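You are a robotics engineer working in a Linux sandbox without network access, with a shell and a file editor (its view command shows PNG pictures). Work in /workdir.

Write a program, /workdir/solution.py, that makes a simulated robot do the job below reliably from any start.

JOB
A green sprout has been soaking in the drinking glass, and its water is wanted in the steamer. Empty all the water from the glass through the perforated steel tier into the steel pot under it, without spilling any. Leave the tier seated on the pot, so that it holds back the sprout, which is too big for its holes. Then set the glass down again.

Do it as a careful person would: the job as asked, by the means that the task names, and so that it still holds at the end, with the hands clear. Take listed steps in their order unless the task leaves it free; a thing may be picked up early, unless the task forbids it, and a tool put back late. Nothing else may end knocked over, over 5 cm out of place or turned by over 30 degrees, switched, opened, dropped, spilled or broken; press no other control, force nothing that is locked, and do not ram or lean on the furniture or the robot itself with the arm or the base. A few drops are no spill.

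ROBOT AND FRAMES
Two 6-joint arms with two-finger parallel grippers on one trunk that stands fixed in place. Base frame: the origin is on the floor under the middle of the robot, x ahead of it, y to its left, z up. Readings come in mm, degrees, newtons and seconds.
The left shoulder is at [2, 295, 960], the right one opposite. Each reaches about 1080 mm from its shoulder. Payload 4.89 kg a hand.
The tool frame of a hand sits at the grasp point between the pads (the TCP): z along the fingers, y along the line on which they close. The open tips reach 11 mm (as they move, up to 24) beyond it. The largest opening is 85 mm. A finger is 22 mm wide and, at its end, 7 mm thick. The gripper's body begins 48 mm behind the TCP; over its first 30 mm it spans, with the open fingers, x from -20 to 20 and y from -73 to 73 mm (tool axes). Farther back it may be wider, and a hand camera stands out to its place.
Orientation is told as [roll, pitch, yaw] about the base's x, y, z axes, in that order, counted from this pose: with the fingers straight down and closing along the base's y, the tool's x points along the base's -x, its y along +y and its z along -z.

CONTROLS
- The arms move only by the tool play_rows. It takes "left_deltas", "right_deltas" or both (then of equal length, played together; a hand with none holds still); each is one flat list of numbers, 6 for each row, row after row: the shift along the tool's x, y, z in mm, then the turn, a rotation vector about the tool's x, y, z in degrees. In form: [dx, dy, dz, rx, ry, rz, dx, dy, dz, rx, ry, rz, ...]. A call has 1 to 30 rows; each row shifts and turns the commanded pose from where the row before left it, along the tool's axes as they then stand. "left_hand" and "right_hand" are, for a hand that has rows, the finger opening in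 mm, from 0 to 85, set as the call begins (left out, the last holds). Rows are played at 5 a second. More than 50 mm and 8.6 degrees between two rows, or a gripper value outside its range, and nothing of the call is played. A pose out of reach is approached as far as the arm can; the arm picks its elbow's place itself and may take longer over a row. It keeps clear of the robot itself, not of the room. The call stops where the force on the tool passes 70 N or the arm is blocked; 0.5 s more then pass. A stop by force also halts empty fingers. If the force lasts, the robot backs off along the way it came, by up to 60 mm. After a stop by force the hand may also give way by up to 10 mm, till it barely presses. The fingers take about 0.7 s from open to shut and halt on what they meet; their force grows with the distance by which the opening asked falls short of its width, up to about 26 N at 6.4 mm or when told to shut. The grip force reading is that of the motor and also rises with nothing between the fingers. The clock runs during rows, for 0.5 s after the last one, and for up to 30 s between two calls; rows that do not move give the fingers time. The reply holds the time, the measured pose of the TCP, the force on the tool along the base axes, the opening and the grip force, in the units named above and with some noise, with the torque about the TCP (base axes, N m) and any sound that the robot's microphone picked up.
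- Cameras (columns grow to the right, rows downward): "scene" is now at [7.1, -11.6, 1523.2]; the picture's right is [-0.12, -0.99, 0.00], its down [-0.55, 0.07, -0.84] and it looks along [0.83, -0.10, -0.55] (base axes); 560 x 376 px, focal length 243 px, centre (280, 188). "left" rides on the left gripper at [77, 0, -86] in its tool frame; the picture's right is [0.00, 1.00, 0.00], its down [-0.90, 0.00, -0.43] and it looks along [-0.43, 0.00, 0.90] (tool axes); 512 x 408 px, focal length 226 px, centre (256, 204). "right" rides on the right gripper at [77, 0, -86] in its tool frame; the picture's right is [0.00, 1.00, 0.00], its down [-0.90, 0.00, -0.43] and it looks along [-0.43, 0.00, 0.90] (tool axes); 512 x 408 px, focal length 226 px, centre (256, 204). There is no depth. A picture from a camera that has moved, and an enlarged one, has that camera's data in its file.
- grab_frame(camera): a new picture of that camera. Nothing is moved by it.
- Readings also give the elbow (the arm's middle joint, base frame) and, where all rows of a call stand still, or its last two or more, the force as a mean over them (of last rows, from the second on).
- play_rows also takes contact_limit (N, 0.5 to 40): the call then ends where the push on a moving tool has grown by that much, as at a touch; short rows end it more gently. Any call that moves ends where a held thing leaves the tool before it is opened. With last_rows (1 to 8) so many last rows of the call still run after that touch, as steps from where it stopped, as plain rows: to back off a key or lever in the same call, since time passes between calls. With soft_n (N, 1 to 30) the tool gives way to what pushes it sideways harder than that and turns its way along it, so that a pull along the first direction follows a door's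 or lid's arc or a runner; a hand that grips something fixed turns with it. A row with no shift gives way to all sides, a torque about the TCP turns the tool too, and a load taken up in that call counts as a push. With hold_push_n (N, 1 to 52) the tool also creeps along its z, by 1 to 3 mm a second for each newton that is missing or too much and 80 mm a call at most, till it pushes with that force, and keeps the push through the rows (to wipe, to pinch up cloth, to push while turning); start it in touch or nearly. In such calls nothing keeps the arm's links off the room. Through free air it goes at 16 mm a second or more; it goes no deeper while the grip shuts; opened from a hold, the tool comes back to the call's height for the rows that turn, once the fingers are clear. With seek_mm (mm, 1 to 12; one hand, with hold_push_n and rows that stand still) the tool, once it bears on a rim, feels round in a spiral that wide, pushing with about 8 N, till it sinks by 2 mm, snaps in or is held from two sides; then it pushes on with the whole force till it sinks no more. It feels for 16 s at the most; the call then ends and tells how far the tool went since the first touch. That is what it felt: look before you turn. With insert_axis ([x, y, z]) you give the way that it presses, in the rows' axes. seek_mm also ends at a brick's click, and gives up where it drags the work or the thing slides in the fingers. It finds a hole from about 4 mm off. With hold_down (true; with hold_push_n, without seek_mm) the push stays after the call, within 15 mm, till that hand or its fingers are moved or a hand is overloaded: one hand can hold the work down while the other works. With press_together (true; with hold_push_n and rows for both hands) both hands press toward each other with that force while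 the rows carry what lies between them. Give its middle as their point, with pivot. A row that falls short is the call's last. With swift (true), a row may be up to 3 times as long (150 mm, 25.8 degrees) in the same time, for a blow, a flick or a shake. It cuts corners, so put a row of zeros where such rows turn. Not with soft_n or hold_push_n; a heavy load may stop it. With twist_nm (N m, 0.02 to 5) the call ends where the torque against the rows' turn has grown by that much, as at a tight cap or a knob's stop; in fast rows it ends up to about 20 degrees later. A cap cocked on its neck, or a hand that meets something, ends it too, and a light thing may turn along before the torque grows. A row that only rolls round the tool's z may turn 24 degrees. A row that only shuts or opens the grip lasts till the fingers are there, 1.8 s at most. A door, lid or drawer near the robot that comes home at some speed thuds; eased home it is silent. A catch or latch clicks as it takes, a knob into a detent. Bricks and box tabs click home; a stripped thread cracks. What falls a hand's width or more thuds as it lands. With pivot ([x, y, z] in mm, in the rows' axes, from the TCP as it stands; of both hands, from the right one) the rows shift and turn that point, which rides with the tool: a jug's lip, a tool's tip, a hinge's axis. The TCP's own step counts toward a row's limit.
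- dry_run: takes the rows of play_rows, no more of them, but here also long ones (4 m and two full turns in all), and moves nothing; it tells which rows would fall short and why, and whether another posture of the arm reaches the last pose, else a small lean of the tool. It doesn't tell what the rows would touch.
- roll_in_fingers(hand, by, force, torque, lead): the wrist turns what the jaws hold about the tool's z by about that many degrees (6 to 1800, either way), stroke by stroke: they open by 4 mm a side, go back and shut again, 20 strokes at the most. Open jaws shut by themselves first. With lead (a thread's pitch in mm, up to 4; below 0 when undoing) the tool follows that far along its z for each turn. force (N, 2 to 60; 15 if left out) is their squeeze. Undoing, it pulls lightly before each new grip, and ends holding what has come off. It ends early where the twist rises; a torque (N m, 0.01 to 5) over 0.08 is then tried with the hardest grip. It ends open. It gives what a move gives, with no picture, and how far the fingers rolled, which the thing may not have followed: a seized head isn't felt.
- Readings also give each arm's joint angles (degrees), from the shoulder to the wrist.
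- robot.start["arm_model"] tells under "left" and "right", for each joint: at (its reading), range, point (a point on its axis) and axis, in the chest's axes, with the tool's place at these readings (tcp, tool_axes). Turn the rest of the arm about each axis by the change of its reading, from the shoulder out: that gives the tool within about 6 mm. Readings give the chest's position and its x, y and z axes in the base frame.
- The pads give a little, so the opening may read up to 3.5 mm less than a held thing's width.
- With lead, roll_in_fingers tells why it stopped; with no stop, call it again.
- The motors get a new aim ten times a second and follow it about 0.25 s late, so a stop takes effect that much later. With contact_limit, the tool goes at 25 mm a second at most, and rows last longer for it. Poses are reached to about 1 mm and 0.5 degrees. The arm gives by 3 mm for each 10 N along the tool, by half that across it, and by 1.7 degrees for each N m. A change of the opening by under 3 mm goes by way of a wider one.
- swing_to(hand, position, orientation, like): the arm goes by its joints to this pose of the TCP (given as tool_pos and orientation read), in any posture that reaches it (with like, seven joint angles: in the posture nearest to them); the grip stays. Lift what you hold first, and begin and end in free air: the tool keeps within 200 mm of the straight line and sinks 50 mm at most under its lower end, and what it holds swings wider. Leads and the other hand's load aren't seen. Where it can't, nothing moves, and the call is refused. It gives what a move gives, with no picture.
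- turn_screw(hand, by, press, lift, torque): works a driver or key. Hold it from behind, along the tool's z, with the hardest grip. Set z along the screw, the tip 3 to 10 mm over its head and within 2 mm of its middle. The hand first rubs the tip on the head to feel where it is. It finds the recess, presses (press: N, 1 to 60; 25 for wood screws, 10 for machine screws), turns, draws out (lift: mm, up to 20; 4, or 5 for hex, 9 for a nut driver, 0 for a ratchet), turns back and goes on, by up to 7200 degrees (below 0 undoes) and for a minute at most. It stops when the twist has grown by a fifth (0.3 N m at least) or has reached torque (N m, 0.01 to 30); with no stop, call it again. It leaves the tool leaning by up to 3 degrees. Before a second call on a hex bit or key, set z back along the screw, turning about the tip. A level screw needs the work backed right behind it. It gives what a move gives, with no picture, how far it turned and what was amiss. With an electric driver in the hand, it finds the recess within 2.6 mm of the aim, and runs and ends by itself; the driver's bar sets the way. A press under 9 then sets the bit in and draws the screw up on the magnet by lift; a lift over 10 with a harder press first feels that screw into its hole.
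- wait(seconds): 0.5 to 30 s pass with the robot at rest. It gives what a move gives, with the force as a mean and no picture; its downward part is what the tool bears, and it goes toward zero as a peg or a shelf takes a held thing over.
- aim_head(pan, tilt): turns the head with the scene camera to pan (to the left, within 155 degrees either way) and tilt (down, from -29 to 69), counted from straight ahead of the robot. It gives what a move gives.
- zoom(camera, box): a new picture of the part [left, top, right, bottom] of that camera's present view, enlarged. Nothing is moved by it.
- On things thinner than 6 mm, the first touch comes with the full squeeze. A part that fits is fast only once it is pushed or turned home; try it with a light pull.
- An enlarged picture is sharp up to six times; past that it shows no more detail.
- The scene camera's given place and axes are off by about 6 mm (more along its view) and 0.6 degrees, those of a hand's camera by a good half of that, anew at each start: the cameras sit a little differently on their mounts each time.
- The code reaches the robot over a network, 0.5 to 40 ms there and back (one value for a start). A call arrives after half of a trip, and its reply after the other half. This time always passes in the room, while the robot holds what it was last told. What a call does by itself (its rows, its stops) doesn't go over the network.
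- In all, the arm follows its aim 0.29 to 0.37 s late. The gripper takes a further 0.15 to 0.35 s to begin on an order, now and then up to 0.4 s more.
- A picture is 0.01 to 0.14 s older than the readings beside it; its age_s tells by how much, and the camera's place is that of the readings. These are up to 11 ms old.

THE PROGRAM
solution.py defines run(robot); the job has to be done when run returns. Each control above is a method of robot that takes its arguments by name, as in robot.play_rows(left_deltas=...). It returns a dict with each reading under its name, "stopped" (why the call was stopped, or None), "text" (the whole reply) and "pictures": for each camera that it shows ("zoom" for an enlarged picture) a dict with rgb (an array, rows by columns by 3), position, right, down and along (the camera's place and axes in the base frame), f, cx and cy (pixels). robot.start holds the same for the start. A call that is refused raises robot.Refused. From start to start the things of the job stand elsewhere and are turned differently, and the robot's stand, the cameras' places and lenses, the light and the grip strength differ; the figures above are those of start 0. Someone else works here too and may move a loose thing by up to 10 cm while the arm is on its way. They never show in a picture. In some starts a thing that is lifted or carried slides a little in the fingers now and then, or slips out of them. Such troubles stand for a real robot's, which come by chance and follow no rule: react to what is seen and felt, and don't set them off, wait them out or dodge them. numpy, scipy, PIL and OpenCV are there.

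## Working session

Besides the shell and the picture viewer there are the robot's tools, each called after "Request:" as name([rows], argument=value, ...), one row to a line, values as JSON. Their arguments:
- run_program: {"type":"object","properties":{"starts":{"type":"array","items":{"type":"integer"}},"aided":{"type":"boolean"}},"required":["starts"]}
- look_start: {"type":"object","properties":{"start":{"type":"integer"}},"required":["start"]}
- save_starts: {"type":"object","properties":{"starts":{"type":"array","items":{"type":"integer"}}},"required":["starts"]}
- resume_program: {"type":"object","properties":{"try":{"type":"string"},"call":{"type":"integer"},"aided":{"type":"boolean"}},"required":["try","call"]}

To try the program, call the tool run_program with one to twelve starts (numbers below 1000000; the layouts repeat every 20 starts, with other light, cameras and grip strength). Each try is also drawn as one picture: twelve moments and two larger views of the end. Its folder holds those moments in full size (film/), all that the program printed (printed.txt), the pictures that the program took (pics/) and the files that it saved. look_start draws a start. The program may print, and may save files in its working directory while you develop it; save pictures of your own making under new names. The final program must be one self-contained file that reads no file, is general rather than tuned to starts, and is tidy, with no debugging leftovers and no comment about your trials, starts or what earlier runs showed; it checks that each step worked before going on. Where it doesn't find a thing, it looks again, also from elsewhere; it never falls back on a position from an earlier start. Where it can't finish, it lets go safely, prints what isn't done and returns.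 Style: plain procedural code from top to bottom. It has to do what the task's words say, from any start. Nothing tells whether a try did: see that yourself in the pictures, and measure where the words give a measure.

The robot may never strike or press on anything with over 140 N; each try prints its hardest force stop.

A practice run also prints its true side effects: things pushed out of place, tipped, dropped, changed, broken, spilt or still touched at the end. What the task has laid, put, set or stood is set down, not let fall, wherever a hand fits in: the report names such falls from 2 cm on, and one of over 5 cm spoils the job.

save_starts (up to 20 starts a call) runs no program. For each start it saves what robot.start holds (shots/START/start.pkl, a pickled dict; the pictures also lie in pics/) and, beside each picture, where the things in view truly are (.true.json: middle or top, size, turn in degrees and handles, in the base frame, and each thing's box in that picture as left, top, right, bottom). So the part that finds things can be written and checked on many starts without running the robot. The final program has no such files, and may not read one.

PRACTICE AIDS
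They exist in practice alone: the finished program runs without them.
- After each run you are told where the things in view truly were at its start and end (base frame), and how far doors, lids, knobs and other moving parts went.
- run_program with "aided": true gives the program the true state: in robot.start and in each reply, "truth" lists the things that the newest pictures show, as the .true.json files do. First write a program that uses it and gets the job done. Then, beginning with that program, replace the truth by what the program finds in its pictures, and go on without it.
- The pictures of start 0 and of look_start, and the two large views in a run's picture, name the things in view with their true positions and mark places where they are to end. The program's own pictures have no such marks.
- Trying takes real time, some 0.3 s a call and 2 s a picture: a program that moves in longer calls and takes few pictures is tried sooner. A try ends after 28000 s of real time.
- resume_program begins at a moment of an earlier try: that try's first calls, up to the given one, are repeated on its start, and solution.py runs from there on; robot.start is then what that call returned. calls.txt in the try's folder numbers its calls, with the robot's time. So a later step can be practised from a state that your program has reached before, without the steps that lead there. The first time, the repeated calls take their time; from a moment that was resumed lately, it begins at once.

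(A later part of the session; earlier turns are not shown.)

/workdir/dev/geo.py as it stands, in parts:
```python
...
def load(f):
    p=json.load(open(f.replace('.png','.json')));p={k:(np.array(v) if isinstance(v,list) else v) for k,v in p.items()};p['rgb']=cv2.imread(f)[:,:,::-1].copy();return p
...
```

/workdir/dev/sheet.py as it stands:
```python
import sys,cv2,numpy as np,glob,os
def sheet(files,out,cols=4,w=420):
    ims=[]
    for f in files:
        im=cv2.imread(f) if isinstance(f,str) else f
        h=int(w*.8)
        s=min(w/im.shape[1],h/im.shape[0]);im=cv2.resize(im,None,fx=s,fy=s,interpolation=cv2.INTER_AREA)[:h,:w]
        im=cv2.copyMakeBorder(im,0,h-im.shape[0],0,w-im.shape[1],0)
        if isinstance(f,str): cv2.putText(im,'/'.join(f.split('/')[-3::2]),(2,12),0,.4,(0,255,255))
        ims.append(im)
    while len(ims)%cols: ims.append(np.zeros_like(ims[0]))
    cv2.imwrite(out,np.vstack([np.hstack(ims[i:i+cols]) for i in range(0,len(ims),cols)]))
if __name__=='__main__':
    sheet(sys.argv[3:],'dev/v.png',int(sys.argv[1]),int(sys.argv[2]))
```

```bash
cd /workdir && ls -la . dev runs | head -100 && cat dev/vision.py
```

```text
.:
total 36
drwxr-xr-x  7 agent agent 4096 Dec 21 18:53 .
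drwxr-xr-x 22 root  root  4096 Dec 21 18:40 ..
drwxr-xr-x  2 agent agent 4096 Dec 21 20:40 dev
drwxr-xr-x  2 agent agent 4096 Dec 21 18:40 pics
drwxr-xr-x 23 agent agent 4096 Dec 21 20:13 runs
drwxr-xr-x 42 agent agent 4096 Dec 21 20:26 shots
-rw-r--r--  1 agent agent 5186 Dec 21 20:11 solution.py
drwxr-xr-x  3 agent agent 4096 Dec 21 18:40 start0

dev:
total 11328
drwxr-xr-x 2 agent agent    4096 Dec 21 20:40 .
drwxr-xr-x 7 agent agent    4096 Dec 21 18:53 ..
-rw-r--r-- 1 agent agent    5449 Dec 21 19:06 aided1.py
-rw-r--r-- 1 agent agent    8214 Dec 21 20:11 aided2.py
-rw-r--r-- 1 agent agent     901 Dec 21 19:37 clear.py
-rw-r--r-- 1 agent agent    1697 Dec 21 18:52 common.py
-rw-r--r-- 1 agent agent     927 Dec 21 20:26 feat.py
-rw-r--r-- 1 agent agent    1965 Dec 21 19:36 geo.py
-rw-r--r-- 1 agent agent    1678 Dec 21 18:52 kin.py
-rw-r--r-- 1 agent agent     556 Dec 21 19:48 logs.py
-rw-r--r-- 1 agent agent 3286862 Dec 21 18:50 m0.png
-rw-r--r-- 1 agent agent 3318632 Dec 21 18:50 m1.png
-rw-r--r-- 1 agent agent     536 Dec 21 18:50 mont.py
-rw-r--r-- 1 agent agent    1223 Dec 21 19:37 plan.py
-rw-r--r-- 1 agent agent     722 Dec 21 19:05 sheet.py
-rw-r--r-- 1 agent agent 2144617 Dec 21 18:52 top.png
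-rw-r--r-- 1 agent agent     911 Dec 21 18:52 topdown.py
-rw-r--r-- 1 agent agent    2333 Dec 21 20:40 tv.py
-rw-r--r-- 1 agent agent 2754393 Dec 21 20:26 v.png
-rw-r--r-- 1 agent agent   12158 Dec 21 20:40 vision.py

runs:
total 92
drwxr-xr-x 23 agent agent 4096 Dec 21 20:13 .
drwxr-xr-x  7 agent agent 4096 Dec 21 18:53 ..
drwxr-xr-x  4 agent agent 4096 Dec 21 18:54 002_start0
drwxr-xr-x  4 agent agent 4096 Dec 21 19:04 003_start0
drwxr-xr-x  4 agent agent 4096 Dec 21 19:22 004_start0
drwxr-xr-x  4 agent agent 4096 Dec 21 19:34 005_start0
drwxr-xr-x  4 agent agent 4096 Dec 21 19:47 006_start0
drwxr-xr-x  4 agent agent 4096 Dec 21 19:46 006_start15
drwxr-xr-x  4 agent agent 4096 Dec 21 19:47 006_start4
drwxr-xr-x  4 agent agent 4096 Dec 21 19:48 006_start5
drwxr-xr-x  4 agent agent 4096 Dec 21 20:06 007_start1
drwxr-xr-x  4 agent agent 4096 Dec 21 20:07 007_start11
drwxr-xr-x  4 agent agent 4096 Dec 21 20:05 007_start12
drwxr-xr-x  4 agent agent 4096 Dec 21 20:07 007_start14
drwxr-xr-x  4 agent agent 4096 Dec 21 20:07 007_start16
drwxr-xr-x  4 agent agent 4096 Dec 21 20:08 007_start17
drwxr-xr-x  4 agent agent 4096 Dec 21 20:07 007_start18
drwxr-xr-x  4 agent agent 4096 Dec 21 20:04 007_start2
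drwxr-xr-x  4 agent agent 4096 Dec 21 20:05 007_start3
drwxr-xr-x  4 agent agent 4096 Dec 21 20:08 007_start6
drwxr-xr-x  4 agent agent 4096 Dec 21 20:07 007_start7
drwxr-xr-x  4 agent agent 4096 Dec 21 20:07 007_start8
drwxr-xr-x  4 agent agent 4096 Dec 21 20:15 008_start2
import cv2
import numpy as np
from scipy.ndimage import map_coordinates
from scipy.optimize import least_squares
from scipy.spatial.transform import Rotation

UP = np.array([0.0, 0.0, 1.0])

# Sizes of the things, in mm.
GLASS_HEIGHT, GLASS_TOP_R, GLASS_FOOT_R = 110.0, 34.5, 27.0
RIM_HEIGHT, RIM_R = 136.0, 101.5            # the tier's rim, over the worktop
PLATE_DEPTH, PLATE_R = 52.0, 80.0           # the perforated plate, under the rim
HANDLE_OUT, HANDLE_HALF, HANDLE_DEPTHS = 139.0, 35.0, (13.0, 66.0)


# ---------------------------------------------------------------- geometry

def unit(v):
    return v / np.linalg.norm(v, axis=-1, keepdims=True)


def heading(degrees):
    """Level unit vector(s) at an azimuth."""
    a = np.radians(degrees)
    return np.stack([np.cos(a), np.sin(a), np.zeros_like(a)], -1)


def turn(rotvec_degrees):
    return Rotation.from_rotvec(rotvec_degrees, degrees=True).as_matrix()


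def project(pic, points):
    rel = points - pic["position"]
    depth = np.maximum(rel @ pic["along"], 1.0)
    return np.stack([pic["cx"] + pic["f"] * (rel @ pic["right"]) / depth,
                     pic["cy"] + pic["f"] * (rel @ pic["down"]) / depth], -1)


def pixels_per_mm(pic, point):
    return pic["f"] / max((point - pic["position"]) @ pic["along"], 1.0)


def sample(image, uv):
    return map_coordinates(image, [uv[..., 1] - 0.5, uv[..., 0] - 0.5], order=1, mode="nearest")


def in_view(pic, uv):
    height, width = pic["rgb"].shape[:2]
    return (uv[..., 0] > 2) & (uv[..., 0] < width - 2) & (uv[..., 1] > 2) & (uv[..., 1] < height - 2)


# ---------------------------------------------------------------- pictures

def with_features(pic):
    """Adds maps of log brightness and of the glass's and the sprout's greens, free of colour cast."""
    rgb = cv2.GaussianBlur(pic["rgb"].astype(np.float32), (0, 0), 0.7)
    px = rgb[::3, ::3].reshape(-1, 3) + 1.0
    low, high = np.percentile(px[:, 1], [40, 97])
    px = px[(px[:, 1] >= low) & (px[:, 1] <= high)]
    chroma = np.log(px / px[:, 1:2])
    cast = np.median(chroma, 0)
    for _ in range(3):
        off = np.linalg.norm(chroma - cast, axis=1)
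        cast = chroma[off <= max(0.12, np.percentile(off, 10))].mean(0)
    r, g, b = np.moveaxis(rgb / np.exp(cast).astype(np.float32), -1, 0)
    green = np.minimum(g - 0.6 * r - 0.4 * b, 3 * (g - b) + 0.2 * g) / (g + 40)
    return dict(pic, light=np.log((r + g + b) / 3 + 20), green=green,
                leaf=np.minimum(g - r, 0.5 * (g - b)) / (g + 40))


def fit_outline(pic, guess, spread, outline, place, edge_strength, reaches):
    """Pulls a model's outline onto edges; gives the parameters and the share of it that found one."""
    x = np.array(guess, float)
    for reach in reaches:
        local, normal = outline(x)
        uv = project(pic, place(x, local))
        steps = np.arange(-reach, reach + 0.01, 0.25)
        strength = edge_strength(uv[:, None] + normal[:, None] * steps[:, None], normal[:, None])
        target = uv + normal * steps[(strength * (1 - 0.3 * (steps / reach) ** 2)).argmax(1), None]
        weight = np.clip(strength.max(1), 0, 1) * in_view(pic, target)

        def miss(y):
            return ((project(pic, place(y, local)) - target) * normal).sum(1)

        x = least_squares(lambda y: np.r_[weight * miss(y), (y - guess) / spread], x,
                          loss="cauchy", f_scale=max(0.7, reach / 5)).x
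    return x, float(np.mean((weight > 0.4) & (np.abs(miss(x)) < 0.5 * reach)))


# ---------------------------------------------------------------- the glass

def glass_points():
    ring = heading(np.arange(0, 360, 7.5))
    return np.vstack([ring * GLASS_FOOT_R, ring * GLASS_TOP_R + UP * GLASS_HEIGHT])


def place_glass(x, local):
    """x holds the middle of the glass and its lean about the base's x and y."""
    return x[:3] + (local - UP * GLASS_HEIGHT / 2) @ turn([x[3], x[4], 0.0]).T


def glass_mask(pic, x):
    uv = project(pic, place_glass(x, glass_points()))
    mask = np.zeros(pic["green"].shape, np.uint8)
    cv2.fillConvexPoly(mask, cv2.convexHull(np.clip(uv - 0.5, -4000, 4000).round().astype(np.int32)), 1)
    return mask > 0


def fit_glass(pic, guess, spread, reach_mm):
    """Fits the glass's silhouette; gives its parameters and the share of the silhouette confirmed."""
    scale = pixels_per_mm(pic, guess[:3])
    band = max(1.5, 2.5 * scale)
    green = np.clip(cv2.GaussianBlur(pic["green"], (0, 0), max(0.5, 0.6 * scale)), 0, 0.06) / 0.05

    def outline(x):
        points = glass_points()
        uv = project(pic, place_glass(x, points))
        hull = cv2.convexHull(uv.astype(np.float32), returnPoints=False)[:, 0]
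        hull = np.r_[hull, hull[0]]
        edges = np.diff(uv[hull], axis=0)
        run = np.r_[0, np.cumsum(np.linalg.norm(edges, axis=1))]
        at = np.linspace(0, run[-1], 120, endpoint=False)
        along = unit(edges[np.searchsorted(run, at, side="right") - 1])
        local = np.stack([np.interp(at, run, points[hull, k]) for k in range(3)], -1)
        return local, np.stack([along[:, 1], -along[:, 0]], -1)

    def edge_strength(uv, normal):
        tint = sample(green, uv - 2 * band * normal) - sample(green, uv + band * normal)
        step = np.abs(sample(pic["light"], uv - normal) - sample(pic["light"], uv + normal))
        sharp = sample(green, uv - 0.5 * band * normal) - sample(green, uv + 0.5 * band * normal)
        return np.clip(tint, 0, 0.8) * (0.5 + np.clip(sharp, 0, 1) + 2 * step)

    reaches = [max(3.0, mm * scale) for mm in (reach_mm, reach_mm, reach_mm / 2, 3, 2.5)]
    return fit_outline(pic, guess, np.array(spread, float), outline, place_glass, edge_strength, reaches)


def find_glass(pic, worktop=None):
    """The middle of the foot of the glass that stands upright within reach, or None."""
    tinted = (cv2.GaussianBlur(pic["green"], (0, 0), 0.8) > 0.035).astype(np.uint8)
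    tinted = cv2.morphologyEx(tinted, cv2.MORPH_OPEN, np.ones((3, 3), np.uint8))
    count, labels, stats, centres = cv2.connectedComponentsWithStats(tinted)
    best, best_score = None, 0.62
    for k in 1 + np.argsort(-stats[1:, cv2.CC_STAT_AREA])[:20]:
        area = stats[k, cv2.CC_STAT_AREA]
        if area < 60:
            break
        ray = (pic["along"] + pic["right"] * (centres[k, 0] - pic["cx"]) / pic["f"]
               + pic["down"] * (centres[k, 1] - pic["cy"]) / pic["f"])
        depth = pic["f"] * np.sqrt(8000.0 / area)
        for _ in range(2):
            x = np.r_[pic["position"] + ray * depth, 0, 0]
            depth *= np.sqrt(max(glass_mask(pic, x).sum(), 1) / area)
        if worktop is not None and ray[2] < -0.1:
            depth = (worktop + GLASS_HEIGHT / 2 - pic["position"][2]) / ray[2]
        middle = pic["position"] + ray * depth
        if not (300 < middle[0] < 1500 and abs(middle[1]) < 800 and 550 < middle[2] < 1200):
            continue
        x, confirmed = fit_glass(pic, np.r_[middle, 0, 0], [60, 60, 60, 0.001, 0.001], 14)
        mask, blob = glass_mask(pic, x), labels == k
        score = 0.5 * confirmed + 0.5 * (mask & blob).sum() / (mask | blob).sum()
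        foot = x[:3] - UP * GLASS_HEIGHT / 2
        if score > best_score and (worktop is None or abs(foot[2] - worktop) < 45):
            best, best_score = foot, score
    DEBUG['g']=best_score
    return best


# ---------------------------------------------------------------- the steamer

def through_opening(pic, rim, points):
    """How far from the rim's middle the lines of sight to these points cross the rim's plane."""
    eye = pic["position"]
    crossing = eye + (points - eye) * ((rim[2] - eye[2]) / (points[..., 2:] - eye[2]))
    return np.linalg.norm(crossing - rim, axis=-1)


def plate_contrast(pic, rim):
    """Strength of the pattern of holes on the visible part of the plate."""
    points = rim - UP * PLATE_DEPTH + (heading(np.arange(0, 360, 5.0))[:, None]
                                       * np.arange(10, PLATE_R - 8, 4.0)[:, None]).reshape(-1, 3)
    uv = project(pic, points[through_opening(pic, rim, points) < RIM_R - 10])
    uv = uv[in_view(pic, uv)]
    if len(uv) < 40:
        return 0.0
    smooth = cv2.GaussianBlur(pic["light"], (0, 0), max(1.5, 8 * pixels_per_mm(pic, rim)))
    return float(np.median(np.abs(sample(pic["light"] - smooth, uv))))


def find_steamer(pic, near, span, height_spread):
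    """The middle of the tier's rim within span of near: a circle with a perforated plate under it."""
    cell = 2.5
    offsets = np.arange(-span - 115, span + 115.1, cell)
    grid = near + np.stack(np.meshgrid(offsets, offsets, [0.0], indexing="ij"), -1)[:, :, 0]
    uv = project(pic, grid)
    light = cv2.GaussianBlur(pic["light"], (0, 0), max(0.3, 1.2 * pixels_per_mm(pic, near)))
    gx, gy = np.gradient(sample(light, uv))
    edge = (gx + 1j * gy) ** 2 / (gx ** 2 + gy ** 2 + 0.03 ** 2) * in_view(pic, uv)
    around = np.arange(-45, 46) * cell
    around = around[:, None] + 1j * around + 1e-6
    ring = np.exp(-0.5 * ((np.abs(around) - RIM_R) / 3.0) ** 2)
    kernel = ring / ring.sum() * (around / np.abs(around)) ** 2
    votes = sum(cv2.filter2D(part(edge).astype(np.float32), -1, part(kernel).astype(np.float32),
                             borderType=cv2.BORDER_CONSTANT) for part in (np.real, np.imag))
    votes[np.linalg.norm(grid - near, axis=-1) > span] = 0
    peaks = np.argwhere((votes == cv2.dilate(votes, np.ones((9, 9)))) & (votes > 0.12))

    def outline(x):
        local = heading(np.arange(0, 360, 3.0)) * RIM_R
        along = unit(project(pic, x + local + 0.01 * np.cross(UP, local)) - project(pic, x + local))
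        return local, np.stack([along[:, 1], -along[:, 0]], -1)

    best, best_score = None, 0.0
    DEBUG['s']=[]
    for i, j in sorted(peaks, key=lambda at: -votes[at[0], at[1]])[:6]:
        scale = pixels_per_mm(pic, grid[i, j])
        gap = max(1.5, 2.2 * scale)

        def edge_strength(at, normal):
            sides = [sample(pic["light"], at + s * gap * normal) for s in (-1, 1)]
            middle = sample(pic["light"], at)
            return (middle - 0.75 * np.maximum(*sides) - 0.25 * np.minimum(*sides)) / 0.2

        rim, confirmed = fit_outline(pic, grid[i, j], np.array([30, 30, height_spread]), outline, np.add,
                                     edge_strength, [max(2.5, mm * scale) for mm in (6, 5, 3, 3)])
        holes = plate_contrast(pic, rim)
        score = confirmed + votes[i, j] + min(holes, 0.15) * 3
        DEBUG['s'].append(np.round([confirmed,votes[i,j],holes,score],2))
        if confirmed > 0.45 and holes > 0.04 and score > best_score:
            best, best_score = rim, score
    return best


def handle_points(yaw):
    """Points along the four wire handles, from the middle of the rim."""
    wire = ([(out, s * HANDLE_HALF) for out in np.arange(108, HANDLE_OUT - 4, 5.0) for s in (-1, 1)]
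            + [(HANDLE_OUT, y) for y in np.arange(-HANDLE_HALF + 5, HANDLE_HALF - 4, 5.0)])
    return np.array([s * out * heading(yaw) + y * heading(yaw + 90.0) - UP * depth
                     for out, y in wire for s in (-1, 1) for depth in HANDLE_DEPTHS])


def find_handles(pic, rim):
    """The azimuth of the line through the handles, which glint, or None."""
    scale = pixels_per_mm(pic, rim)
    size = 2 * int(8 * scale + 1) + 1
    glint = cv2.morphologyEx(pic["light"], cv2.MORPH_TOPHAT, np.ones((size, size), np.uint8))
    glint = cv2.GaussianBlur(np.minimum(glint, 0.6), (0, 0), max(0.5, 2 * scale))
    yaws, scores = np.arange(0, 180, 2.0), []
    for yaw in yaws:
        points = rim + handle_points(yaw)
        sight = points[:, None] + unit(pic["position"] - points)[:, None] * np.arange(0, 300, 5.0)[:, None] - rim
        hidden = ((np.linalg.norm(sight[..., :2], axis=-1) < RIM_R + 2) & (sight[..., 2] < 2)).any(1)
        uv = project(pic, points[~hidden])
        scores.append(sample(glint, uv[in_view(pic, uv)]).sum() / (len(uv) + 10))
    scores = np.array(scores)
    yaw = yaws[scores.argmax()]
    rival = scores[np.abs((yaws - yaw + 90) % 180 - 90) > 45].max()
    DEBUG['h']=(round(scores.max(),2),round(rival,2))
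    return yaw if scores.max() > 1.25 * rival else None
DEBUG={}
```

```bash
cd /workdir && cat dev/aided2.py && cat dev/common.py && cat dev/tv.py && cat dev/logs.py
```

```text
import numpy as np, cv2, pickle
from scipy.spatial.transform import Rotation as Rot
R0=np.diag([-1.,1,-1])
def ori2R(o): return Rot.from_euler('xyz',o,degrees=True).as_matrix()@R0
def R2ori(R): return Rot.from_matrix(R@R0.T).as_euler('xyz',degrees=True)
def side(az,down=0):
    a,d=np.radians([az,down])
    z=np.array([np.cos(a)*np.cos(d),np.sin(a)*np.cos(d),-np.sin(d)])
    y=np.array([np.sin(a),-np.cos(a),0]);x=np.cross(y,z)
    return np.c_[x,y,z]
def proj(p,P):
    P=np.asarray(P,float)-p['position'];d=P@p['along']
    return np.stack([p['cx']+p['f']*(P@p['right'])/d,p['cy']+p['f']*(P@p['down'])/d],-1)
def pose(r,h): return np.array(r[h+'_tool_pos']),ori2R(r[h+'_orientation'])
def rows_to(p,R,p1,R1,mm=30,deg=6):
    w=Rot.from_matrix(R.T@R1).as_rotvec()
    n=int(max(1,np.ceil(np.linalg.norm(p1-p)/mm),np.ceil(np.degrees(np.linalg.norm(w))/deg)))
    out=[]
    for i in range(n):
        Ri=R@Rot.from_rotvec(w*i/n).as_matrix()
        out.append(list(Ri.T@(p1-p)/n)+list(np.degrees(w)/n))
    return out
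def go(robot,r,h,p1,R1,mm=30,deg=6,**k):
    rows=rows_to(*pose(r,h),np.array(p1,float),R1,mm,deg)
    for i in range(0,len(rows),30):
        r=robot.play_rows(**{h+'_deltas':[float(x) for row in rows[i:i+30] for x in row]},**k)
        if r['stopped']: print('STOP',r['stopped']);break
    return r
def zoom_at(robot,cam,p,P,half):
    u,v=proj(p,P);h=half*p['f']/((np.asarray(P)-p['position'])@p['along'])
    H,W=p['rgb'].shape[:2]
    return robot.zoom(camera=cam,box=[int(max(0,u-h)),int(max(0,v-h)),int(min(W,u+h)),int(min(H,v+h))])
def thing(r,name):
    t=r['truth']
    if isinstance(t,dict): t=t.get('things',t)
    for x in t:
        if x['name']==name: return x
import time
UP=np.array([0,0,1.])
LOG=[];NOW={}
def note(tag):
    r=NOW;g=thing(r,'glass');s=thing(r,'lower steamer tier');sp=thing(r,'sprout')
    p,R=pose(r,'right')
    extra=[l for l in r['text'].split('\n') if not l.startswith(('left_','right_','chest','head','clock','right joints','left joints'))]
    print(tag,r['clock'],r['right_tool_pos'],'Fz',r['right_force'][2],'op',r['right_opening'],r['right_grasp_force'],'| g',g and (g['centre'],g['tilt'],np.round((g['centre']-p)@R).tolist()),'s',s and (s['centre'],s['yaw']),sp['centre'] if sp else '',extra or '',file=open('notes.txt','a'))
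def play(robot,poses,h='right',**k):
    p,R=pose(NOW,h);rows=[]
    for p1,R1 in poses:
        rows+=rows_to(p,R,p1,R1,48,8.3);p,R=p1,R1
    for i in range(0,len(rows),30):
        NOW.update(robot.play_rows(**{h+'_deltas':[float(x) for row in rows[i:i+30] for x in row]},**k))
        if NOW['stopped']: print('STOP',NOW['stopped'][:70]);return False
    return True
def line(p,R,p1,R1,mm=30,deg=6):
    w=Rot.from_matrix(R.T@R1).as_rotvec()
    n=int(max(1,np.ceil(1.5*max(np.linalg.norm(p1-p)/mm,np.degrees(np.linalg.norm(w))/deg))))
    return [(p+(p1-p)*s,R@Rot.from_rotvec(w*s).as_matrix()) for s in (1-np.cos(np.pi*np.arange(1,n+1)/n))/2]
def mv(robot,p1,R1,mm=40,deg=7,h='right',**k):
    return play(robot,line(*pose(NOW,h),np.array(p1,float),R1,mm,deg),h,**k)
def snap(robot,tag,cam,at=None,half=None):
    if at is None: t=robot.grab_frame(camera=cam);p=t['pictures'][cam];NOW[cam+'_pic']=p
    else: t=zoom_at(robot,cam,NOW[cam+'_pic'],at,half);p=t['pictures']['zoom']
    NOW['truth']=t['truth']
    LOG.append((tag,cam if at is None else cam+'zoom',p,t['truth'],{k:v for k,v in NOW.items() if k.startswith('right_') and k!='right_pic'}))
    note(tag+'/'+cam)
def where(): 
    g=thing(NOW,'glass');s=thing(NOW,'lower steamer tier')
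    if g: NOW['g']=np.array(g['centre'])-[0,0,55]
    if s: NOW['s']=np.array(s['centre'])+[0,0,28];NOW['yaw']=s['yaw']
    return NOW['g'],NOW['s'],NOW['yaw']
OUT=np.array([(11,0),(11,50),(-10,51),(-25,54),(-35,64),(-48,73),(-80,73),(-100,55),(-142,45),(-200,48),(-300,48)])
def pick_az(g,s,yaw):
    best=[]
    yaw=np.radians(yaw)
    for az in range(20,71,5):
        a=np.radians(az);f=np.array([np.cos(a),np.sin(a)]);l=np.array([-f[1],f[0]])
        P=np.array([g[:2]+(z-b)*f+y*l for z,y in OUT for b in range(0,150,10)])-s[:2]
        Q=np.abs(P@np.array([[np.cos(yaw),-np.sin(yaw)],[np.sin(yaw),np.cos(yaw)]]))
        c=min(np.linalg.norm(P,axis=1).min()-103,np.linalg.norm(np.maximum(Q-[144,42],0),axis=1).min())
        best.append((min(c,45)-.1*abs(az-40),az,c))
    pass
    return max(best)[1]
HAND=np.array([[t*hx,s*y,z] for t in(-1,1) for s in(-1,1) for hx,y,z in[(11,40,20),(11,42,-20),(20,68,-48),(20,68,-80),(32,32,-95),(32,32,-142)]]+[[x,y,z] for x in(62,96) for y in(-18,18) for z in(-72,-108)])
def run(robot):
    t0=time.time()
    try: job(robot)
    finally: pickle.dump(LOG,open('log.pkl','wb'));print('real',time.time()-t0)
def job(robot):
    NOW.update(robot.start);note('start');where()
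    V={762:0,657:1,703:2,701:3,757:0,785:1,641:2,705:3,711:0,689:1,741:2,654:3}.get(int(NOW['s'][0]),0)
    o55,o90,rate=[(0,-25,2.5),(-10,-30,2.0),(0,-20,1.5),(-15,-35,2.5)][V];print('variant',V)
    LOG.append(('start','scene',robot.start['pictures']['scene'],robot.start['truth'],{}))
    NOW['scene_pic']=robot.start['pictures']['scene']
    mv(robot,[320,340,1290],R0,h='left')
    mv(robot,[400,-400,1280],R0)
    g,s,yaw=where()
    snap(robot,'stow','scene');snap(robot,'stow','scene',(g*.7+s*1.3)/2,260)
    g,s,yaw=where()
    R=side(35,20);p=(g+s)/2-np.array([np.cos(.61),np.sin(.61),0])*340;p[2]=g[2]+290
    NOW.update(robot.swing_to(hand='right',position=[560,-380,1220],orientation=list(R2ori(side(20,20))),like=[-17,-7,0,98,-23,-56,-14]));note('swing')
    mv(robot,p,R)
    snap(robot,'survey','right')
    for k in range(4):
        g,s,yaw=where();az=pick_az(g,s,yaw);R=side(az,4)
        mv(robot,g+UP*200-R[:,2]*220,side(az,15));snap(robot,'near','right')
        if np.linalg.norm(where()[0]-g)>10: continue
        mv(robot,g+UP*58-R[:,2]*190,R);note('low')
        mv(robot,g+UP*58-R[:,2]*90,R,mm=25);snap(robot,'pre','right')
        g2,s2,_=where()
        if np.linalg.norm(g2-g)<10 and np.linalg.norm(s2-s)<10: break
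        mv(robot,g+UP*58-R[:,2]*190,R);mv(robot,g+UP*200-R[:,2]*220,R)
    mv(robot,g+UP*58,R,mm=15);snap(robot,'at','right')
    play(robot,[pose(NOW,'right')]*2,right_hand=0);snap(robot,'shut','right')
    p0,_=pose(NOW,'right');foot=where()[0]
    mv(robot,p0+UP*20,R,mm=8);snap(robot,'lift','right')
    mv(robot,p0+UP*165,R,mm=20);snap(robot,'high','right');snap(robot,'high','scene',where()[1]-UP*40,170)
    _,rim,_=where()
    paz=np.degrees(np.arctan2(rim[1]+420,rim[0]-60))+5
    Z=Rot.from_rotvec(UP*np.radians(paz-az)).as_matrix()
    a=np.radians(paz+90-20);d=np.array([np.cos(a),np.sin(a),0]);ax=np.cross(UP,d)
    lip=UP*110+d*35;tcp=Z@(p0-foot);Rp=Z@R
    pts=np.vstack([[d*28,-d*28,lip],tcp+HAND@Rp.T])
    def at(th):
        Q=Rot.from_rotvec(ax*np.radians(th)).as_matrix()
        low=((pts-lip)@Q.T)[:,2].min()
        L=rim+d*np.interp(th,[0,55,90],[o55,o55,o90])+UP*(np.interp(th,[0,30],[28,16])-low)
        return L+Q@(tcp-lip),Q@Rp
    mv(robot,*at(0),mm=20,deg=4);snap(robot,'over','right');snap(robot,'over','scene',rim-UP*40,170)
    p,Rr=pose(NOW,'right');rows=[]
    for p1,R1 in [at(th) for th in range(10,131,10)]: rows+=rows_to(p,Rr,p1,R1,999,999);p,Rr=p1,R1
    dr=robot.dry_run(right_deltas=[float(x) for r in rows for x in r]);print(dr['text'][:200])
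    play(robot,[at(th) for th in (2,6,11,16,21,26,31,35,38,40)]);note('t40')
    play(robot,[at(th) for th in list(np.arange(42,100.1,rate))+[103,108,114,120,126,130]]);note('t130')
    NOW.update(robot.wait(seconds=3));snap(robot,'poured','right')
    play(robot,[at(th) for th in range(125,-1,-5)]);snap(robot,'up','right')
    mv(robot,p0+UP*165,R,mm=30);note('back')
    mv(robot,p0+UP*15,R,mm=25);snap(robot,'low','right')
    play(robot,[(p0-UP*10,R)],contact_limit=3);note('down')
    play(robot,[pose(NOW,'right')]*2,right_hand=85);snap(robot,'open','right')
    mv(robot,p0-R[:,2]*110,R,mm=20);snap(robot,'released','right')
    mv(robot,p0-R[:,2]*190+UP*170,R)
    p=(foot+rim)/2-np.array([np.cos(.61),np.sin(.61),0])*170;p[2]=foot[2]+310;p[:2]=rim[:2]-[130,110]
    mv(robot,p,side(35,20));snap(robot,'end','right');snap(robot,'end','right',rim-UP*30,130)
    snap(robot,'end','scene',(foot*.7+rim*1.3)/2,260)
import numpy as np, cv2, pickle
from scipy.spatial.transform import Rotation as Rot
R0=np.diag([-1.,1,-1])
def ori2R(o): return Rot.from_euler('xyz',o,degrees=True).as_matrix()@R0
def R2ori(R): return Rot.from_matrix(R@R0.T).as_euler('xyz',degrees=True)
def side(az,down=0):
    a,d=np.radians([az,down])
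    z=np.array([np.cos(a)*np.cos(d),np.sin(a)*np.cos(d),-np.sin(d)])
    y=np.array([np.sin(a),-np.cos(a),0]);x=np.cross(y,z)
    return np.c_[x,y,z]
def proj(p,P):
    P=np.asarray(P,float)-p['position'];d=P@p['along']
    return np.stack([p['cx']+p['f']*(P@p['right'])/d,p['cy']+p['f']*(P@p['down'])/d],-1)
def pose(r,h): return np.array(r[h+'_tool_pos']),ori2R(r[h+'_orientation'])
def rows_to(p,R,p1,R1,mm=30,deg=6):
    w=Rot.from_matrix(R.T@R1).as_rotvec()
    n=int(max(1,np.ceil(np.linalg.norm(p1-p)/mm),np.ceil(np.degrees(np.linalg.norm(w))/deg)))
    out=[]
    for i in range(n):
        Ri=R@Rot.from_rotvec(w*i/n).as_matrix()
        out.append(list(Ri.T@(p1-p)/n)+list(np.degrees(w)/n))
    return out
def go(robot,r,h,p1,R1,mm=30,deg=6,**k):
    rows=rows_to(*pose(r,h),np.array(p1,float),R1,mm,deg)
    for i in range(0,len(rows),30):
        r=robot.play_rows(**{h+'_deltas':[float(x) for row in rows[i:i+30] for x in row]},**k)
        if r['stopped']: print('STOP',r['stopped']);break
    return r
def zoom_at(robot,cam,p,P,half):
    u,v=proj(p,P);h=half*p['f']/((np.asarray(P)-p['position'])@p['along'])
    H,W=p['rgb'].shape[:2]
    return robot.zoom(camera=cam,box=[int(max(0,u-h)),int(max(0,v-h)),int(min(W,u+h)),int(min(H,v+h))])
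def thing(r,name):
    t=r['truth']
    if isinstance(t,dict): t=t.get('things',t)
    for x in t:
        if x['name']==name: return x
import sys,time;sys.path.insert(0,'dev')
from vision import *
from logs import *
np.set_printoptions(precision=1,suppress=True,linewidth=220)
def tr(t,n):
    for x in t:
        if x['name']==n: return x
runs=sorted(glob.glob('runs/00[67]*'))
L={d:pickle.load(open(d+'/log.pkl','rb')) for d in runs}
def each(spec):
    for d in runs:
        for l in L[d]:
            if l[0]+'/'+l[1]==spec: yield d,l,L[d][0][3]
def stats(name,E,bad,extra=''):
    E=np.array(E);print(name,'n',len(E),'mean',E.mean(0),'sd',E.std(0),'max',np.abs(E).max(0),'missed',bad,extra)
if __name__=='__main__':
  if 'g' in sys.argv[1]:
    for spec in ['start/scene','stow/scene','stow/scenezoom','survey/right','near/right','pre/right','released/right','end/scenezoom']:
        E=[];bad=[];sc=[];t0=time.time()
        for d,l,t00 in each(spec):
            pic=with_features(l[2]);g=find_glass(pic,None if 'scene' in l[1] and l[0]!='end' else 910)
            t=tr(l[3],'glass') or tr(t00,'glass')
            if g is None: bad.append(d[-7:]);continue
            e=g+UP*55-t['centre'];ray=unit(np.array(t['centre'])-pic['position']);lat=unit(np.cross(UP,ray))
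            E.append([e@ray,e@lat,e@np.cross(ray,lat),e[2]]);sc.append(DEBUG['g'])
        stats(spec,E,bad,'score %.2f t %.2f'%(min(sc),(time.time()-t0)/16))
  if 's' in sys.argv[1]:
    for spec in ['start/scene','stow/scene','stow/scenezoom','survey/right','high/scenezoom','over/scenezoom','end/right','end/scenezoom']:
        E=[];bad=[];sc=[];t0=time.time();H=[];riv=[]
        for d,l,t00 in each(spec):
            t=tr(t00,'lower steamer tier');c=np.array(t['centre'])+[0,0,27]
            pic=with_features(l[2]);full=l[1]=='scene'
            s=find_steamer(pic,np.array([750,0,1046.+np.random.uniform(-15,15)]) if full else c+[30,-40,5],500 if full else 150,10)
            if s is None: bad.append((d[-7:],DEBUG['s'][:1]));continue
            o=sorted(DEBUG['s'],key=lambda a:-a[3]);sc.append(o[0]);riv+=[a for a in o[1:]]
            y=None if full else find_handles(pic,s)
            if not full: H.append(DEBUG['h'][0]/DEBUG['h'][1])
            E.append(list(s-c)+[0 if y is None else (y-t['yaw']+90)%180-90])
        stats(spec,E,bad,'t %.2f'%((time.time()-t0)/16));print('   min',(np.min(sc,0)*100),'rival',np.max(riv,0)*100 if riv else '','handle ratio',np.sort(H)[:3])
import pickle,sys,glob,cv2,numpy as np
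sys.path.insert(0,'/workdir/dev')
from sheet import sheet
def get(d,tag,cam):
    return [l for l in pickle.load(open(d+'/log.pkl','rb')) if l[0]==tag and l[1]==cam]
if __name__=='__main__':
    ims=[]
    for spec in sys.argv[4:]:
        for d in sorted(glob.glob(sys.argv[3])):
            for l in get(d,*spec.split('/')):
                im=l[2]['rgb'][:,:,::-1].copy();cv2.putText(im,d.split('/')[-1]+' '+spec,(2,14),0,.5,(0,255,255));ims.append(im)
    sheet(ims,'dev/v.png',int(sys.argv[1]),int(sys.argv[2]))
```

```bash
cd /workdir && python3 - <<'E'
import pickle,json
L=pickle.load(open('runs/007_start1/log.pkl','rb'))
print(json.dumps(L[0][3],indent=0)[:3500].replace('\n',' '))
for l in L: print(l[0],l[1],l[2]['rgb'].shape,round(l[2]['f'],1),l[2]['cx'],l[2]['cy'])
E
python3 dev/logs.py 4 500 'runs/007_start1' start/scene stow/scenezoom survey/right near/right pre/right at/right shut/right high/right high/scenezoom over/right poured/right low/right released/right end/right end/rightzoom end/scenezoom
```

```text
[ { "name": "glass", "centre": [ 905.0, -113.0, 965.0 ], "size": [ 70.0, 67.0, 110.0 ], "yaw": -135.0, "tilt": 0, "foot_top_z": [ 910.0, 1020.0 ] }, { "name": "steamer pot", "centre": [ 762.0, 115.0, 955.0 ], "size": [ 287.0, 200.0, 90.0 ], "yaw": -8.0, "tilt": 0, "foot_top_z": [ 910.0, 1000.0 ] }, { "name": "lower steamer tier", "centre": [ 762.0, 115.0, 1019.0 ], "size": [ 287.0, 205.0, 56.0 ], "yaw": -8.0, "tilt": 0, "foot_top_z": [ 991.0, 1047.0 ] } ]
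start scene (376, 560, 3) 225.0 280.0 188.0
stow scene (376, 560, 3) 225.0 280.0 188.0
stow scenezoom (376, 560, 3) 693.4 301.6 172.6
survey right (408, 512, 3) 226.5 256.0 204.0
near right (408, 512, 3) 226.5 256.0 204.0
pre right (408, 512, 3) 226.5 256.0 204.0
at right (408, 512, 3) 226.5 256.0 204.0
shut right (408, 512, 3) 226.5 256.0 204.0
lift right (408, 512, 3) 226.5 256.0 204.0
high right (408, 512, 3) 226.5 256.0 204.0
high scenezoom (376, 560, 3) 1007.0 400.9 143.2
over right (408, 512, 3) 226.5 256.0 204.0
over scenezoom (376, 560, 3) 1007.0 400.9 143.2
poured right (408, 512, 3) 226.5 256.0 204.0
up right (408, 512, 3) 226.5 256.0 204.0
low right (408, 512, 3) 226.5 256.0 204.0
open right (408, 512, 3) 226.5 256.0 204.0
released right (408, 512, 3) 226.5 256.0 204.0
end right (408, 512, 3) 226.5 256.0 204.0
end rightzoom (408, 512, 3) 584.9 279.2 116.2
end scenezoom (376, 560, 3) 693.4 301.6 172.6
```

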